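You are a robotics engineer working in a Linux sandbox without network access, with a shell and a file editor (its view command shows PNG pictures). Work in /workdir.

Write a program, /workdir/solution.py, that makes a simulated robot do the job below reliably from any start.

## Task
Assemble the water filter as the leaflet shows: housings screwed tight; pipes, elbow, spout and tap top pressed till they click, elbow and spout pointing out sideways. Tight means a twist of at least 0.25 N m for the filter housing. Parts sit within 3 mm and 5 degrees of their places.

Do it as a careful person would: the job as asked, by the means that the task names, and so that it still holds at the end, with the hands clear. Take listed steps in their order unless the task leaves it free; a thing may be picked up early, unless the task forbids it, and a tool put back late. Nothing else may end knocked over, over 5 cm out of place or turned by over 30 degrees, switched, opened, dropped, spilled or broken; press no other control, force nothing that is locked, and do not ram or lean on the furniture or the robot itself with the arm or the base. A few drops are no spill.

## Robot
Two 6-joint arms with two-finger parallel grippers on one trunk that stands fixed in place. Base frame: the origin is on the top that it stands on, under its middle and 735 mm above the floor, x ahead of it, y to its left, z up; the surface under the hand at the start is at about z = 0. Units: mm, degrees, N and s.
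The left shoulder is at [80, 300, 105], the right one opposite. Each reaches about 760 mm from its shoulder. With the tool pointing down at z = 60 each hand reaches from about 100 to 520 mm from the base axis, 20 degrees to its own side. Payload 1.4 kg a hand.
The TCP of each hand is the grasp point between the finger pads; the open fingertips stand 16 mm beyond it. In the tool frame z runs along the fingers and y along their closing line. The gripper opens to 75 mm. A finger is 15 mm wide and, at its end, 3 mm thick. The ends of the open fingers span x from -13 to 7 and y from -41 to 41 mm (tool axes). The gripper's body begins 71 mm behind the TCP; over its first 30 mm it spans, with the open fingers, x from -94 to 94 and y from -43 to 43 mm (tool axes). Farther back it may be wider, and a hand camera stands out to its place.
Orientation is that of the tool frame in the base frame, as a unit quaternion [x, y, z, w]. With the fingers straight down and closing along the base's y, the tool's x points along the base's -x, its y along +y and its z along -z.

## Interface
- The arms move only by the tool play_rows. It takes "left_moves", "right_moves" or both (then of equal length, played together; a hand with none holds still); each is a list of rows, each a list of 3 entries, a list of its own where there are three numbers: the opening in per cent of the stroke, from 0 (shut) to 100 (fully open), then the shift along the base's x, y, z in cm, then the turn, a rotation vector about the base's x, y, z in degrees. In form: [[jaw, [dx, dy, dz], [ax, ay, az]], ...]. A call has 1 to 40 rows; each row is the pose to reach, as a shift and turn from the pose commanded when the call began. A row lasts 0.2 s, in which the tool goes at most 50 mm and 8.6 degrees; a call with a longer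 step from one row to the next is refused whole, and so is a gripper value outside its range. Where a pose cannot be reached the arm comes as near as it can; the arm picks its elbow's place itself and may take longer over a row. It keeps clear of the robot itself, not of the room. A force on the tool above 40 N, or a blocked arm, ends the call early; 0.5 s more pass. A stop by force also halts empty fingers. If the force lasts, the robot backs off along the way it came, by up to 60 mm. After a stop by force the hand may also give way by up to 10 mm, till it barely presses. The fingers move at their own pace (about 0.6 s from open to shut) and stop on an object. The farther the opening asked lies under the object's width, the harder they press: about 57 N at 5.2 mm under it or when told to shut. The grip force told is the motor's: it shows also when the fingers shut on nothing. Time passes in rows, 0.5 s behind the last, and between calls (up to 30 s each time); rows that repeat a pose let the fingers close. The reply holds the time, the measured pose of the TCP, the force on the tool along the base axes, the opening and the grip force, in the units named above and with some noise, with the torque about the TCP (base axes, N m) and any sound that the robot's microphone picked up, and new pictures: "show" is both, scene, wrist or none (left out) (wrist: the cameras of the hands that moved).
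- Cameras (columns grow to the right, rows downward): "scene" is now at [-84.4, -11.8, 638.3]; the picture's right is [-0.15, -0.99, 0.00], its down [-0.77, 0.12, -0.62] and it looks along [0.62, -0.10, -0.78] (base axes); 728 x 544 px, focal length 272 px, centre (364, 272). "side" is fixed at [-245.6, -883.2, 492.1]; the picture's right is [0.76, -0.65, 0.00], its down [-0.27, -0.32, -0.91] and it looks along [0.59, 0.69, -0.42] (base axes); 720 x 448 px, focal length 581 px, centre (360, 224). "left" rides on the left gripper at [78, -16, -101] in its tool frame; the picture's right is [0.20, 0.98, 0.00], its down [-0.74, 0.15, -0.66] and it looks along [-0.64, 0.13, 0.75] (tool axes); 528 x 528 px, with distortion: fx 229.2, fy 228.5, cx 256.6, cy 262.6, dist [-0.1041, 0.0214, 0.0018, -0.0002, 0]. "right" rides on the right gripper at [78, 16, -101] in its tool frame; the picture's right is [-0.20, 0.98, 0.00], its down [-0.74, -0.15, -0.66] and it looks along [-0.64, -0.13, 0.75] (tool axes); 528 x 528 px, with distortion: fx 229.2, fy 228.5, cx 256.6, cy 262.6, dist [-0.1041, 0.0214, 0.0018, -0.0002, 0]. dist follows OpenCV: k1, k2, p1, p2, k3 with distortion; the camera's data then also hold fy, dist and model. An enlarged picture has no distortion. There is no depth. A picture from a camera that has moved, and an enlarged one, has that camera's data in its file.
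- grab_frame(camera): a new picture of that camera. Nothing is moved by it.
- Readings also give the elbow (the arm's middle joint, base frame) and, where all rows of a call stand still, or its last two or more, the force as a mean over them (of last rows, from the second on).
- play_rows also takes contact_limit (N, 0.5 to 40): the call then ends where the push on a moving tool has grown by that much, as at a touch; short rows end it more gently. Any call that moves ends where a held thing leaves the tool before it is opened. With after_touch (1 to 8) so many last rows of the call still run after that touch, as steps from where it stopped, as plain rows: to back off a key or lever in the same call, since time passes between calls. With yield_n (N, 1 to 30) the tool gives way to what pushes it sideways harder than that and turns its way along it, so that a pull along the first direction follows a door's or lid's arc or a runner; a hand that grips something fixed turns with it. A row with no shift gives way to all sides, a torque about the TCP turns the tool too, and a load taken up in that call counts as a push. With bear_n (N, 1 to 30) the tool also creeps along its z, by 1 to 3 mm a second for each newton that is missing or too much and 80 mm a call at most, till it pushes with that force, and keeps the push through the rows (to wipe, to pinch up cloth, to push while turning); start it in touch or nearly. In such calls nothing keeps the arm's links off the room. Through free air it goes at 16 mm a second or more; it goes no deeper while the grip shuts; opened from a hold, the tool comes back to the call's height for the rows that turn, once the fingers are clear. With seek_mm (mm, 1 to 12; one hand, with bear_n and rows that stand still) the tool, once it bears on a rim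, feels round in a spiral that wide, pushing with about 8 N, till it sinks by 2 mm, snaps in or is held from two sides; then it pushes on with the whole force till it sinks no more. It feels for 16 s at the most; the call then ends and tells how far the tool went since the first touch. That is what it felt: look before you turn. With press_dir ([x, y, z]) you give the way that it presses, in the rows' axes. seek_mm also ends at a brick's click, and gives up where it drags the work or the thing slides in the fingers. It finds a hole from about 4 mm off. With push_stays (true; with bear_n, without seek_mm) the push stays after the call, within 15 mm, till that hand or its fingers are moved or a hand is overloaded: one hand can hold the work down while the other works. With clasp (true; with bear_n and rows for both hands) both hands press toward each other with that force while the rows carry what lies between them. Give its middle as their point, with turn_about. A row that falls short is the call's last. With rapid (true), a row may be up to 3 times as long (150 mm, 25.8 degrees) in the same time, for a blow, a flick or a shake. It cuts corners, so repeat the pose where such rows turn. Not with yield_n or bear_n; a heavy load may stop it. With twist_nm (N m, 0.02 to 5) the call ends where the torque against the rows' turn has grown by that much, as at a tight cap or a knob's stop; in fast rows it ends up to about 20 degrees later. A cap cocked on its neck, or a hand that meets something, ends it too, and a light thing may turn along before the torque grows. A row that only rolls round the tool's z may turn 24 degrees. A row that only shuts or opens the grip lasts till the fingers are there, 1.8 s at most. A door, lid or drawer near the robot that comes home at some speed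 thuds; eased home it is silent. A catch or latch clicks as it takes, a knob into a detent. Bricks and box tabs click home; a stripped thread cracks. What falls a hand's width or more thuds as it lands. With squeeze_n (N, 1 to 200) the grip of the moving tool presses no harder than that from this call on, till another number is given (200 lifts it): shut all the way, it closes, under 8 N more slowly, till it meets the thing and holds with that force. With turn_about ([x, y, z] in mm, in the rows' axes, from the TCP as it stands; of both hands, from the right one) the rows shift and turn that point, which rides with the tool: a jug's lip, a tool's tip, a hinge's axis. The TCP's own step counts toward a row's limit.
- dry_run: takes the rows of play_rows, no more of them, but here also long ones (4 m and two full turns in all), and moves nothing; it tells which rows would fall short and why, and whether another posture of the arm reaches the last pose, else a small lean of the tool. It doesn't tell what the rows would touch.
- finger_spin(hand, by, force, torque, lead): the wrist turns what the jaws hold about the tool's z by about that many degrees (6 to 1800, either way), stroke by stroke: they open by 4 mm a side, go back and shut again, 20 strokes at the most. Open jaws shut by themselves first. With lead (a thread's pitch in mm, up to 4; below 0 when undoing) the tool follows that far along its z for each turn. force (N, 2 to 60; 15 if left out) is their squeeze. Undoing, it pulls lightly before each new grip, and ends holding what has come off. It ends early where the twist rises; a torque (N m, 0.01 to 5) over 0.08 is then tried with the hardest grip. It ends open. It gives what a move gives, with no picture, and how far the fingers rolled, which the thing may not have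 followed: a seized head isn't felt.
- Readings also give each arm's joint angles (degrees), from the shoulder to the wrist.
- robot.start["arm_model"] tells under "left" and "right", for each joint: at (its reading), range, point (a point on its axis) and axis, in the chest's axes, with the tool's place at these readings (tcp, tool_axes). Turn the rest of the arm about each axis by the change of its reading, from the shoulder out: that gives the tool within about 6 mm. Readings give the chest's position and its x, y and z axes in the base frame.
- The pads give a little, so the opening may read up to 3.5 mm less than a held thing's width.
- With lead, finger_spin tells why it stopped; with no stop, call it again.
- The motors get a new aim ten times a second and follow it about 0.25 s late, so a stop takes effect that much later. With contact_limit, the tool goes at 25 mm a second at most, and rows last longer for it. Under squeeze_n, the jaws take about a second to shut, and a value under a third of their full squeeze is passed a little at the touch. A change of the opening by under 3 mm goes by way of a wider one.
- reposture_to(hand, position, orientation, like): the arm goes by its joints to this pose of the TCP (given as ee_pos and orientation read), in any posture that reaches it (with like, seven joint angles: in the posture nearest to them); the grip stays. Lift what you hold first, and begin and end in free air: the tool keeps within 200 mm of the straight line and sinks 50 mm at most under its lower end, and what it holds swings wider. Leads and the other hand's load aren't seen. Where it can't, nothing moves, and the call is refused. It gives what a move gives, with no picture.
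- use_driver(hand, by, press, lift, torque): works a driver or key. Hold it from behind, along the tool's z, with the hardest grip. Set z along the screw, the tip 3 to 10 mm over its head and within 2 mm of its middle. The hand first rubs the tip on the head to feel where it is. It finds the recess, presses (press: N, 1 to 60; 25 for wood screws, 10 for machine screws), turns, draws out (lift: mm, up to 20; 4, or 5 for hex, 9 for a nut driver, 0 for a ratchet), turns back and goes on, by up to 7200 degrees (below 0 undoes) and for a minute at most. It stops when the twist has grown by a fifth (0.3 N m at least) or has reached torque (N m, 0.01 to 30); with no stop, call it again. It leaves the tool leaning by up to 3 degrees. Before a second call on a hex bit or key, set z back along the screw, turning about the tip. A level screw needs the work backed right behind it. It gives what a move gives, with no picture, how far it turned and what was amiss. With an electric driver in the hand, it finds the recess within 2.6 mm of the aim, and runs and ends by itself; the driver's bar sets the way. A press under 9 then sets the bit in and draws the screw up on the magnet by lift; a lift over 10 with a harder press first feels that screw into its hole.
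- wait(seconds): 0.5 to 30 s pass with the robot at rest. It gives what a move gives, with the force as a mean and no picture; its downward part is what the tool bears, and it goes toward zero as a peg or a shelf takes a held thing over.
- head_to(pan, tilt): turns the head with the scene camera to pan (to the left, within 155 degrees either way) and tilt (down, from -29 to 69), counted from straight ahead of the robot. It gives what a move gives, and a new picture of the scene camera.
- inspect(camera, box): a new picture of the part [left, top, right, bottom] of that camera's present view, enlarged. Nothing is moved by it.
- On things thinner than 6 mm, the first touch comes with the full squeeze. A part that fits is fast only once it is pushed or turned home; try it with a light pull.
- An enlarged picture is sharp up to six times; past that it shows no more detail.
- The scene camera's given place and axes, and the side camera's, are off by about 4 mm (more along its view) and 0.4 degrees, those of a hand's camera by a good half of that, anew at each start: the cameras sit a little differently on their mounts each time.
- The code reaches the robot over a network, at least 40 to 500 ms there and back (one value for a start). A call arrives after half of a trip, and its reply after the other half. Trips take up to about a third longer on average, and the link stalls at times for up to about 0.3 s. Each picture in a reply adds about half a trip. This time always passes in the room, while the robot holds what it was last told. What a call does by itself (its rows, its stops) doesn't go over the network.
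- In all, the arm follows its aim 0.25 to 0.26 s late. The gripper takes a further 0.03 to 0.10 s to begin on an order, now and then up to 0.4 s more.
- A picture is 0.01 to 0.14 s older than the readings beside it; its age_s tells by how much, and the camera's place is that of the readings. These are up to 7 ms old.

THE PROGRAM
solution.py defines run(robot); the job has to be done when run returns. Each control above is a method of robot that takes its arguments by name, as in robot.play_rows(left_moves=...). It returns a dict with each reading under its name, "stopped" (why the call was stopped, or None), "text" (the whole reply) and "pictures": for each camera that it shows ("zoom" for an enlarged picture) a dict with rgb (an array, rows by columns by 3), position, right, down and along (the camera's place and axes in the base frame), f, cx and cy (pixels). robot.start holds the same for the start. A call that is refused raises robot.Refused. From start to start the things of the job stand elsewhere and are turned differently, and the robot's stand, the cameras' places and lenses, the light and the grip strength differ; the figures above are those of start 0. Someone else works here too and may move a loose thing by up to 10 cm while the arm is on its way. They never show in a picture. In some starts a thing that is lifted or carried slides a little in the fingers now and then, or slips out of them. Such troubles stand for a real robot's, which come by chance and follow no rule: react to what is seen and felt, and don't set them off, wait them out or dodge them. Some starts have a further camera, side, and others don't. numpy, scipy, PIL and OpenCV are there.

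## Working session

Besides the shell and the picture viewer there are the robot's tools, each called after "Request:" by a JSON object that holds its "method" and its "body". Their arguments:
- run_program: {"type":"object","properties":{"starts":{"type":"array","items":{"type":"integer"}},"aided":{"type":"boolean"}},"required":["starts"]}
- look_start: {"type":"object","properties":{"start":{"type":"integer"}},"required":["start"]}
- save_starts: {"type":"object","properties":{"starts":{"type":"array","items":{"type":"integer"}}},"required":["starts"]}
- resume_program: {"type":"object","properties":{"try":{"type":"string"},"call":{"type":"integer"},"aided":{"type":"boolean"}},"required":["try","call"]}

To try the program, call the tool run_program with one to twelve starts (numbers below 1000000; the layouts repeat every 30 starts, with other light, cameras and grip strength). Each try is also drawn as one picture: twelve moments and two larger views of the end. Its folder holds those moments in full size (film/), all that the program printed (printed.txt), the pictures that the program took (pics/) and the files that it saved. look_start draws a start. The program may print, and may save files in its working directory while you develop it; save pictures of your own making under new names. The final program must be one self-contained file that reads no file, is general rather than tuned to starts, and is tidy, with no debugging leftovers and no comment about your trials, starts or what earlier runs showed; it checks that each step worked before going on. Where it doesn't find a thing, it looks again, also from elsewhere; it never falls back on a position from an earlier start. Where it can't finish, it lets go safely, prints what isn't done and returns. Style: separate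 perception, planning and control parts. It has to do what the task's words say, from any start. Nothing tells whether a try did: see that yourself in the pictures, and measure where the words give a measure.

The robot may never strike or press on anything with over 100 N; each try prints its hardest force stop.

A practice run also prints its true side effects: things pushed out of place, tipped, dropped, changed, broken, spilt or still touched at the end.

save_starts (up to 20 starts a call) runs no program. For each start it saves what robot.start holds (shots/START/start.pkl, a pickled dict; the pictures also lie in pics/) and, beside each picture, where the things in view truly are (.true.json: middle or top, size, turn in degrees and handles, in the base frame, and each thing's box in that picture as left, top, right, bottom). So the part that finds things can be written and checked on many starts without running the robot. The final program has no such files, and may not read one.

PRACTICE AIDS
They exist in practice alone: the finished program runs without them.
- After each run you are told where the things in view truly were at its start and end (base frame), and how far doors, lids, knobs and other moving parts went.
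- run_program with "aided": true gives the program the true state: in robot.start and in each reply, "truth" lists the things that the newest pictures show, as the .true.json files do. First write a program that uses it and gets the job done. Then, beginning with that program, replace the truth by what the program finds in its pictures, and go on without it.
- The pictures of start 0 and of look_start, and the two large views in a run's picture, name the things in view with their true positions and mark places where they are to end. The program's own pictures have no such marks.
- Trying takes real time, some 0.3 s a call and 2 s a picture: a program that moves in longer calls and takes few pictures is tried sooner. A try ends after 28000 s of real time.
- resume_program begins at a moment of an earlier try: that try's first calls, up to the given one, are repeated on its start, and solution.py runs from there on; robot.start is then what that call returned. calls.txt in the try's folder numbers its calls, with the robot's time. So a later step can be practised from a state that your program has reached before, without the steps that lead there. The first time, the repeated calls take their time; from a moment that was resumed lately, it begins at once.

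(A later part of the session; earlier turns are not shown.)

View /workdir/v/m.png

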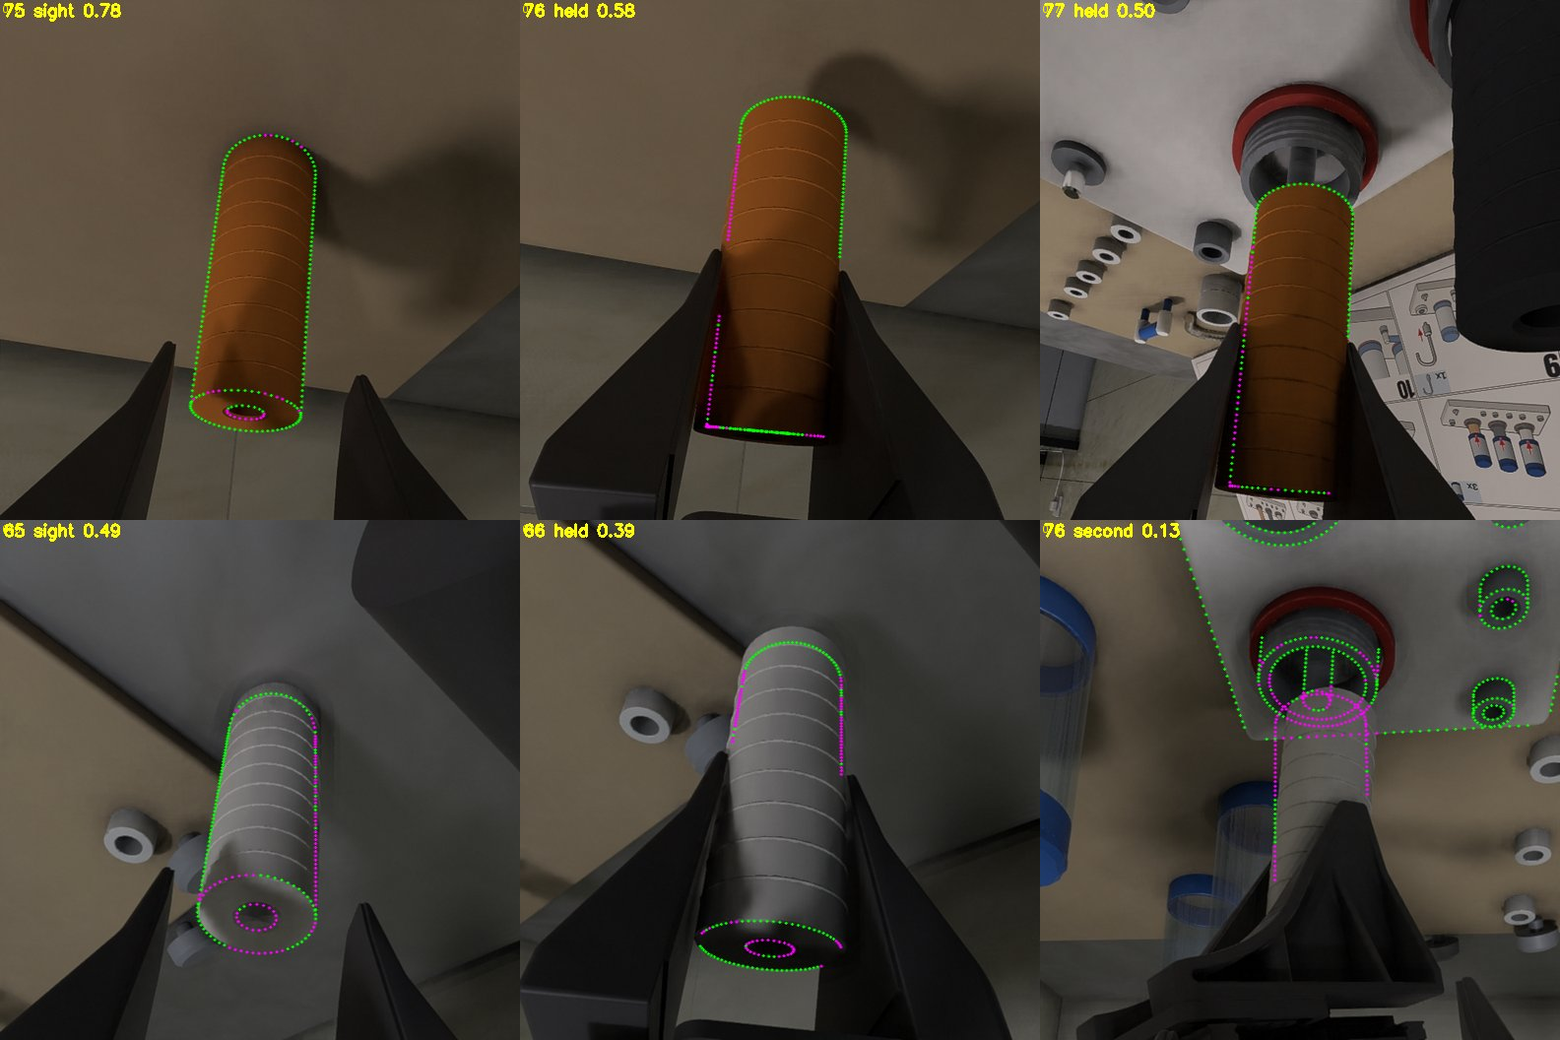

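```bash
cd /workdir && wc -l src/*.py && cat src/s25_catalogue.py
```

```text
    55 src/devlog.py
   184 src/s10_geometry.py
   224 src/s20_shapes.py
   250 src/s25_catalogue.py
   306 src/s30_vision.py
   468 src/s40_finding.py
   135 src/s50_calibration.py
   482 src/s60_grasps.py
   119 src/s65_paths.py
   213 src/s70_arm.py
   301 src/s80_eyes.py
   494 src/s85_hands.py
   250 src/s90_job.py
  3481 total
from s20_shapes import *  #DEV

# ======================================================================================
# CATALOGUE: the parts, the base, the work board and the robot's own body.
# A part's frame has its origin at the bottom and z up, as it stands once it is fitted.
# ======================================================================================


def tipped(*degrees, axis=0):
    return [turn(axis, angle * DEG) for angle in degrees]


class Kind:
    """A sort of part.
    grips: (a, b, half width, closing direction or None for any) lines along which it may be pinched.
    rests: the ways it lies on a flat top. shaky: for each, what it costs to leave it so.
    leans: further ways to look for it.
    entry: how far it slides into its place. hover: the height above its place from which it is lowered.
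    drop: how far above its place it may be let go. finish: what makes it fast. pinned: it enters by a pin.
    play: how far it may lie aside in its place. sure: the share of its outline that a clear sighting shows."""

    def __init__(self, name, solids, colour, grips, rests, entry, drop, leans=(), twin=None, is_round=True,
                 hover=None, finish=None, body=None, sure=0.55, pinned=False, shaky=None, play=0.8):
        self.name, self.shape, self.colour, self.grips = name, Shape(solids), colour, grips
        self.rests, self.leans, self.is_round, self.finish, self.sure = rests, list(leans), is_round, finish, sure
        self.entry, self.drop, self.hover, self.pinned = entry, drop, hover or entry + 13.0, pinned
        self.leeway, self.shaky, self.play = 0.0 if finish else drop - 3.0, shaky or [0.0] * len(rests), play
        self.twins = np.array([np.eye(4)] + ([] if twin is None else [twin]))
        self.body = Rods.of(body) if body else self.shape.rods
        self.hull = thinned(self.shape.skin, np.clip(self.shape.reach / 5, 4.0, 10.0))
        self.corners = self.shape.skin[ConvexHull(self.shape.skin).vertices]

    def equals(self, steps):
        """Moves that leave the part looking the same."""
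        spins = turn(2, np.arange(steps if self.is_round else 1) * 2 * math.pi / steps)
        return (self.twins[:, None] @ spins).reshape(-1, 4, 4)

    def apart(self, A, B):
        """The distance and the angle between two poses of the part."""
        best = []
        for twin in self.twins:
            C = A @ twin
            angle = angle_between(C[:3, 2], B[:3, 2]) if self.is_round else norm(difference(C, B)[3:])
            best.append((angle, norm(apply(C, self.shape.middle) - apply(B, self.shape.middle))))
        return min(best)[::-1]

    def levelled(self, T):
        """The pose turned about the part's middle to the nearest way of lying on a flat top."""
        up, ups = T[2, :3], (np.array(self.rests)[:, None] @ self.twins)[..., 2, :3].reshape(-1, 3)
        if self.is_round:
            ups = np.c_[np.outer(norm(ups[:, :2]), unit(up[:2] + 1e-9)), ups[:, 2]]
        nearest = ups[(ups @ up).argmax()]
        rotation = exp_rotation(unit(np.cross(nearest, up)) * angle_between(nearest, up))
        return T @ pose(rotation, self.shape.middle - rotation @ self.shape.middle)


def end_for_end(length):
    return shift(z=length) @ turn(0, math.pi)


def cartridge_kind(name, tint):
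    return Kind(name, [rod(0, 100, 18.05, tint, bore=6.1)], tint, [(30, 100, 18.0, None)], tipped(0, 90),
                entry=24.1, drop=3.0, twin=end_for_end(100.0))


def spout_solids():
    arc = [(31.2 - 31.2 * math.cos(t), 0, 141 + 31.2 * math.sin(t)) for t in np.linspace(0, math.pi, 11)]
    bends = [(0, 0, 53)] + arc + [(62.4, 0, 126)]
    return ([rod(0, 14, 4.7, CHROME, rims=(1, 0)), rod(14, 45.3, 12.1, CHROME), rod(45.3, 53, 12.1, CHROME, 5.2, rims=(0, 0))]
            + [rod(a, b, 4.65, CHROME, rims=(0, b is bends[-1])) for a, b in zip(bends, bends[1:])])


def pipe_solids():
    solids = [rod((-14.5, 0, 26.4), (14.5, 0, 26.4), 6.0, BLUE, rims=(0, 0))]
    for x in (-20, 20):
        solids += [rod((x, 0, 0), (x, 0, 13.2), 3.85, BLUE, rims=(1, 0)), rod((x, 0, 13.2), (x, 0, 34.5), 6.5, NEUTRAL)]
    return solids


RING = Kind("seal ring", [rod(0, 4.6, 29.5, RED, bore=24.7)], RED, [(0, 4.6, 29.5, None)], tipped(0),
            entry=16.9, drop=9.0, leans=tipped(15, 30, 45, 60, 80), twin=end_for_end(4.6), sure=0.65)
SEDIMENT = cartridge_kind("white sediment cartridge", WHITE)
CARBON = cartridge_kind("black carbon cartridge", BLACK)
RESIN = cartridge_kind("orange resin cartridge", ORANGE)
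CARTRIDGES = (SEDIMENT, CARBON, RESIN)
GUIDE = Kind("top guide", [rod(0, 9.5, 5.4, NEUTRAL, rims=(1, 0)), rod(9.5, 19.8, 16.0, NEUTRAL),
                           rod(19.8, 23, 16.0, NEUTRAL, 13.0, rims=(0, 1))], NEUTRAL,
             [(9.5, 19.8, 16.0, None)], tipped(0, 41.5, 90, 180), entry=9.5, drop=5.2, pinned=True, play=2.0)
HOUSING = Kind("housing", [rod(0, 16, 27.6, BLUE, bore=25.4), rod(16, 96.7, 27.2, ANY, rims=(0, 0), clear=True),
                           rod(96.7, 116, 27.4, BLUE), rod(116, 119, 27.4, BLUE, 24.5, rims=(0, 1))], BLUE,
               [(40, 116, 27.4, None)], tipped(0, 90, 180), entry=13.2, drop=10.2, hover=122.0, finish="screw",
               body=[rod(0, 119, 27.6, BLUE)], sure=0.43)
PIPE = Kind("link pipe", pipe_solids(), BLUE,
            [((-13, 0, 26.4), (13, 0, 26.4), 6.0, None), (13.2, 34.5, 26.5, EX)]
            + [((x - 3.5, 0, 17.25), (x + 3.5, 0, 17.25), 17.25, EZ) for x in (-20, 20)], tipped(0, 90, 180),
            entry=10.2, drop=5.0, leans=tipped(60, 120), twin=turn(2, math.pi), is_round=False, finish="click",
            sure=0.5, pinned=True, shaky=(25.0, 0.0, 2.0))
ELBOW = Kind("elbow", [rod(0, 0.7, 3.2, GREEN, 3.87, rims=(1, 0)), rod(0.7, 13.9, 3.87, GREEN, rims=(SOFT, 0)),
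                       rod(13.9, 36.4, 7.37, GREEN, rims=(1, SOFT)), rod(36.4, 38.0, 7.37, GREEN, 6.1, rims=(0, 1)),
                       rod((5, 0, 29), (25.6, 0, 29), 5.37, GREEN, rims=(0, SOFT)),
                       rod((25.6, 0, 29), (26.5, 0, 29), 5.37, GREEN, 4.5, rims=(0, 1))], GREEN,
             [(13.9, 36.6, 7.4, None), ((9.6, 0, 24.2), (9.6, 0, 33.8), 17.0, EX), (1.0, 11.3, 3.9, EX),
              ((11.3, 0, 29), (25.6, 0, 29), 5.35, EZ), ((-3.6, 0, 19), (3.6, 0, 19), 19.0, EZ)],
             [turn(0, side * 90 * DEG) @ turn(2, side * -4.4 * DEG) for side in (1, -1)] + tipped(180),
             entry=11.2, drop=5.0, leans=tipped(0, 55, -55) + tipped(-90, axis=1), is_round=False, finish="click",
             pinned=True, shaky=(0.0, 0.0, 6.0),
             body=[rod(0, 13.9, 3.9, GREEN), rod(13.9, 37.7, 7.4, GREEN), rod((5, 0, 29), (26.5, 0, 29), 5.35, GREEN)])
TRIM = Kind("trim ring", [rod(0, 11.5, 20.0, CHROME, bore=10.65)], CHROME, [(0, 11.5, 20.0, None)], tipped(0),
            entry=12.8, drop=6.0, leans=tipped(25, 50, 90), twin=end_for_end(11.5), sure=0.52, play=1.5)
SPOUT = Kind("spout", spout_solids(), CHROME, [(14, 45.3, 12.0, None), (55, 139, 5.0, None)], tipped(93, -93),
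             entry=14.0, drop=5.0, is_round=False, finish="click", sure=0.42, pinned=True)
SPOUT_STEM = Shape(spout_solids()[:4])
TAP = Kind("tap top", [rod(0, 20, 16.0, BLUE, bore=4.0, bores=(1, 0)), rod(20, 22, 16.0, BLUE, 14.0, rims=(0, 1))],
           BLUE, [(0, 20, 16.0, None)], tipped(0, 90, 180), entry=13.9, drop=6.0, leans=tipped(25), finish="click")
POINTERS = (ELBOW, SPOUT)

# The base's frame: origin in the middle of its top, x toward the spout.
NECKS = [(x, 27.0) for x in (-110.0, -25.0, 60.0)]
SOCKETS = [(x, -44.0) for x in (-140.0, -87.5, -47.5, -2.5, 37.5)]
BASE_HEIGHT = 36.7
BASE_BLOCK = Block.box((-165, -70, -BASE_HEIGHT), (165, 70, 0))


def upright(xy, height, radius, bore=0.0, foot=0.0, tint=NEUTRAL, rims=(1, 1)):
    return rod((*xy, foot), (*xy, height), radius, tint, bore=bore, rims=rims, bores=(0, 1))


def base_shape():
    solids = [upright(xy, 16.9, 23.75, 19.4) for xy in NECKS] + [upright(xy, 24.1, 5.42, rims=(0, 1)) for xy in NECKS]
    solids += [upright(xy, 9.6, 8.43, 4.3) for xy in SOCKETS] + [upright((135, 30), 12.8, 9.9, 5.33)]
    solids += [upright((135, -40), 3.5, 11.0), upright((135, -40), 16.4, 3.6, foot=3.5, tint=ANY, rims=(0, 1))]
    lines = [((-158, s * 69.85, -2.9), (158, s * 69.85, -2.9), s * EY, EZ, NEUTRAL) for s in (1, -1)]
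    lines += [((s * 164.7, -63, -2.9), (s * 164.7, 63, -2.9), s * EX, EZ, NEUTRAL) for s in (1, -1)]
    return Shape(solids, lines, [Block.box((-162, -67, -BASE_HEIGHT), (162, 67, -3.5))])


def box_rim(low, high, radius):
    """Rods along the twelve edges of a box."""
    corners = np.array(list(itertools.product(*zip(low, high))), float)
    return Rods.of([rod(a, b, radius, ANY) for a, b in itertools.combinations(corners, 2) if np.sum(a != b) == 1])


BASE = base_shape()
BASE_RIM = box_rim((-163, -68, 2 - BASE_HEIGHT), (163, 68, -2), 5.0)

# The leaflet's steps in their order: the kind of part and its place on the base.
STEPS = ([(RING, shift(*xy)) for xy in NECKS]
         + [(kind, shift(*xy)) for kind, xy in zip(CARTRIDGES, NECKS)]
         + [(GUIDE, shift(*xy, 90.5)) for xy in NECKS]
         + [(HOUSING, shift(*xy, 3.7)) for xy in NECKS]
         + [(PIPE, shift(x, -44.0, -0.6)) for x in (-67.5, 17.5)]
         + [(ELBOW, shift(-140.0, -44.0, -1.6) @ turn(2, math.pi)), (TRIM, shift(135.0, 30.0)),
            (SPOUT, shift(135.0, 30.0, -1.2)), (TAP, shift(135.0, -40.0, 2.5))])

# Where a part can be stood upright and loose, to be taken anew: on the base, and in the holders of the board.
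BASE_SOCKETS = {ELBOW: [shift(-140.0, -44.0, 1.0), shift(135.0, 30.0, -1.1)], SPOUT: [shift(135.0, 30.0, -1.2)]}
SMALL_HOLDERS = [(6.2, -214.9), (6.2, -254.9), (6.2, -299.9), (6.2, -339.9), (8.2, -406.8)]
BOARD_SOCKETS = {ELBOW: [shift(*xy) for xy in SMALL_HOLDERS],
                 PIPE: [shift(6.2, y) @ turn(2, math.pi / 2) for y in (-234.9, -319.9)]}
THREAD_PITCH, THREAD_TURNS = 3.0, 3.0

# The board's frame: origin on its top, x away from the robot. Holders, leaflet and walls are fixed to it.
BOARD_TOP = 12.0
BOARD_BLOCK = Block.box((-133.5, -449, -60), (371, 449, 0))
LEAFLET_BLOCK = Block([(x, y, z) for y in (-19, -443) for x, z in ((177, 0), (330, 264), (371, 264), (371, 0))])
HOLDERS = [[upright((-78.8, y), 12.3, 11.15, 6.1) for y in (225.1, 310.2, 395.2)],
           [upright(xy, 10.6, 9.9, 4.7) for xy in SMALL_HOLDERS], [upright((96.4, -240.0), 31.5, 17.0, 12.6)]]
SOCKET_HOLDERS = Shape(HOLDERS[1] + HOLDERS[2])
RAILS = [rod((x, y - 31, 4.4), (x, y + 31, 4.4), 3.6, NEUTRAL) for x in (-95.5, -63.0) for y in (-225, -310, -395)]
BOARD = Shape(sum(HOLDERS, []), [((-133.3, -440, -1), (-133.3, 440, -1), -EX, EZ, ANY),
                                 ((371.4, 20, -1), (371.4, 440, -1), EX, EZ, ANY),
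                                 ((-120, 449.1, -1), (360, 449.1, -1), EY, EZ, ANY),
                                 ((-120, -449.1, -1), (150, -449.1, -1), -EY, EZ, ANY),
                                 ((177.1, -20, 2), (177.1, -441, 2), -EZ, -EX, NEUTRAL)])
BOARD_RIM = Rods.of([rod((*a, -5), (*b, -5), 6.0, ANY) for a, b in zip(
    ((-133, -449), (-133, 449), (371, 620), (371, -449)), ((-133, 449), (371, 449), (371, -449), (-133, -449)))])
TABLE_HALF_WIDTH = 620.0
BOARD_SOLIDS = ([BOARD_BLOCK, LEAFLET_BLOCK, Rods.of(RAILS)] + [Rods.of(group) for group in HOLDERS]
                + [Block.box((372, -2000, -500), (900, 2000, 1500)),
                   Block.box((-1500, TABLE_HALF_WIDTH + 5, -500), (900, 2000, 1500))])

# What stands still in the robot's frame: the table, the head's pole and the feet of the arms.
TABLE_BLOCK = Block.box((-2000, -2000, -500), (2000, 2000, 0))
ROBOT_SOLIDS = [Rods.of([rod((0, 0, 0), (0, 0, 40), 58, ANY), rod((0, 0, 0), (-90, 0, 700), 34, ANY)])]
for foot in ARM_FOOT.values():
    ROBOT_SOLIDS += [Block.box(foot + (-38, -105, -5), foot + (42, 105, 8)),
                     Rods.of([rod(foot, foot + (0, 0, 70), 46, ANY)])]

# The hand in the tool frame. A finger by its sections: z, the x of its back edge, its thickness.
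FINGER_FRONT, FINGER_TIP, FULL_OPENING = 6.5, 16.0, 75.0
FINGER_SECTIONS = np.array([(16, -8, 3), (8, -13, 4.5), (0, -20, 6), (-10, -29, 8), (-23, -40, 12), (-42, -61, 18),
                            (-53, -96, 23), (-68, -96, 23)], float)


def finger_back(z):
    return np.interp(-z, -FINGER_SECTIONS[:, 0], FINGER_SECTIONS[:, 1])


def hand_spheres():
    """Rows of x, y, z, radius, the finger that the sphere moves with, and the gap to leave round it."""
    rows = []
    for z in (14.4, 10.5, 5.5, -1.5, -10.5, -22.0, -37.0, -56.0):
        r = np.interp(-z, -FINGER_SECTIONS[:, 0], FINGER_SECTIONS[:, 2]) / 2
        back, front = finger_back(z) + r, FINGER_FRONT - r
        rows += [(x, side * r, z, r, side, np.interp(-z, (-10, 20, 56), (0.7, 2.0, 4.0))) for side in (1, -1)
                 for x in np.linspace(back, front, 2 + int((front - back) / max(5.0, 2.2 * r)))]
    rows += [(x, y, -75, 15, 0, 4) for x in (-80, -56, -32, -9) for y in (-29, 0, 29)]
    rows += [(-44, 0, z, 30, 0, 5) for z in (-105, -135, -165)] + [(-80, 0, -97, 17, 0, 5)]
    rows += [(x, 0, -116 + 0.1 * x, 11, 0, 4) for x in (-5, 15, 35, 55)] + [(78, 0, -104, 22, 0, 4)]
    return np.array(rows, float)


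HAND = hand_spheres()
FINGERTIPS = HAND[:, 2] > 0.0
HAND_SAMPLE = (np.arange(len(HAND)) % 3 == 0) | (HAND[:, 2] < -90.0)
# The robot refuses to bring the hand's spheres nearer than this to its own body.
SELF_MARGINS = np.interp(-HAND[:, 2], (-15, 0, 22, 56, 75, 110), (2, 15, 21, 14, 27, 5))
CAMERA_SIDE = {"left": -16.0, "right": 16.0}
# Spheres that cover the arm: the link that they ride on, x, y, z, radius.
ARM = np.array([(1, 0, 0, z, 46) for z in (130, 195, 264)] + [(2, -55, 0, z, 42) for z in (15, 70, 130, 190)]
               + [(2, -60, y, 245, 36) for y in (-18, 18)] + [(3, 0, 0, 40, 36), (3, 0, 0, 74, 36), (3, -55, 0, 74, 34)], float)


def hand_points(hand, opening):
    """The centres of the hand's spheres in the tool frame, for one opening or for several."""
    points = HAND[:, :3] + np.asarray(opening, float)[..., None, None] / 2 * HAND[:, 4:5] * EY
    points[..., 1] += CAMERA_SIDE[hand] * np.clip((HAND[:, 0] + 5) / 83, 0, 1) * (HAND[:, 2] < -100)
    return points


def arm_points(frames):
    return np.stack([apply(frames[int(row[0])], row[1:4]) for row in ARM], -2)


def arm_solid(hand, q):
    """A whole arm as rods; the last one stands for the fingers."""
    f = link_frames(hand, q)
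    ends = [((0, 0, 0, 50), (0, 20, 0, 105), 46), ((1, 0, 0, -25), (1, 0, 0, 290), 46), ((2, -55, 0, -20), (2, -60, 0, 270), 42),
            ((3, 0, 0, 0), (3, -15, 0, 100), 46), ((6, -44, 0, -166), (6, -44, 0, -55), 62),
            ((6, -10, 0, -112), (6, 96, 0, -104), 34), ((6, -12, 0, -60), (6, -4, 0, 16), 52)]
    return Rods.of([rod(apply(f[a[0]], a[1:]), apply(f[b[0]], b[1:]), radius, ANY) for a, b, radius in ends])


@functools.lru_cache(maxsize=64)
def finger_screens(opening):
    """The two fingers as solids that hide things from the hand's camera, a little larger than they are."""
    front = [(x, y, z + 2.0 * (z > 15)) for z, back, thick in FINGER_SECTIONS[:6]
             for x in (back - 2.0, FINGER_FRONT + 1.5) for y in (-0.8, thick + 2.0)]
    rear = [(x, y, z) for x in (-98, FINGER_FRONT + 1.5) for y in (-1, 25) for z in (-48, -70)]
    return [Block((np.array(corners) + (0, opening / 2, 0)) * (1, side, 1)) for side in (1, -1) for corners in (front, rear)]
```

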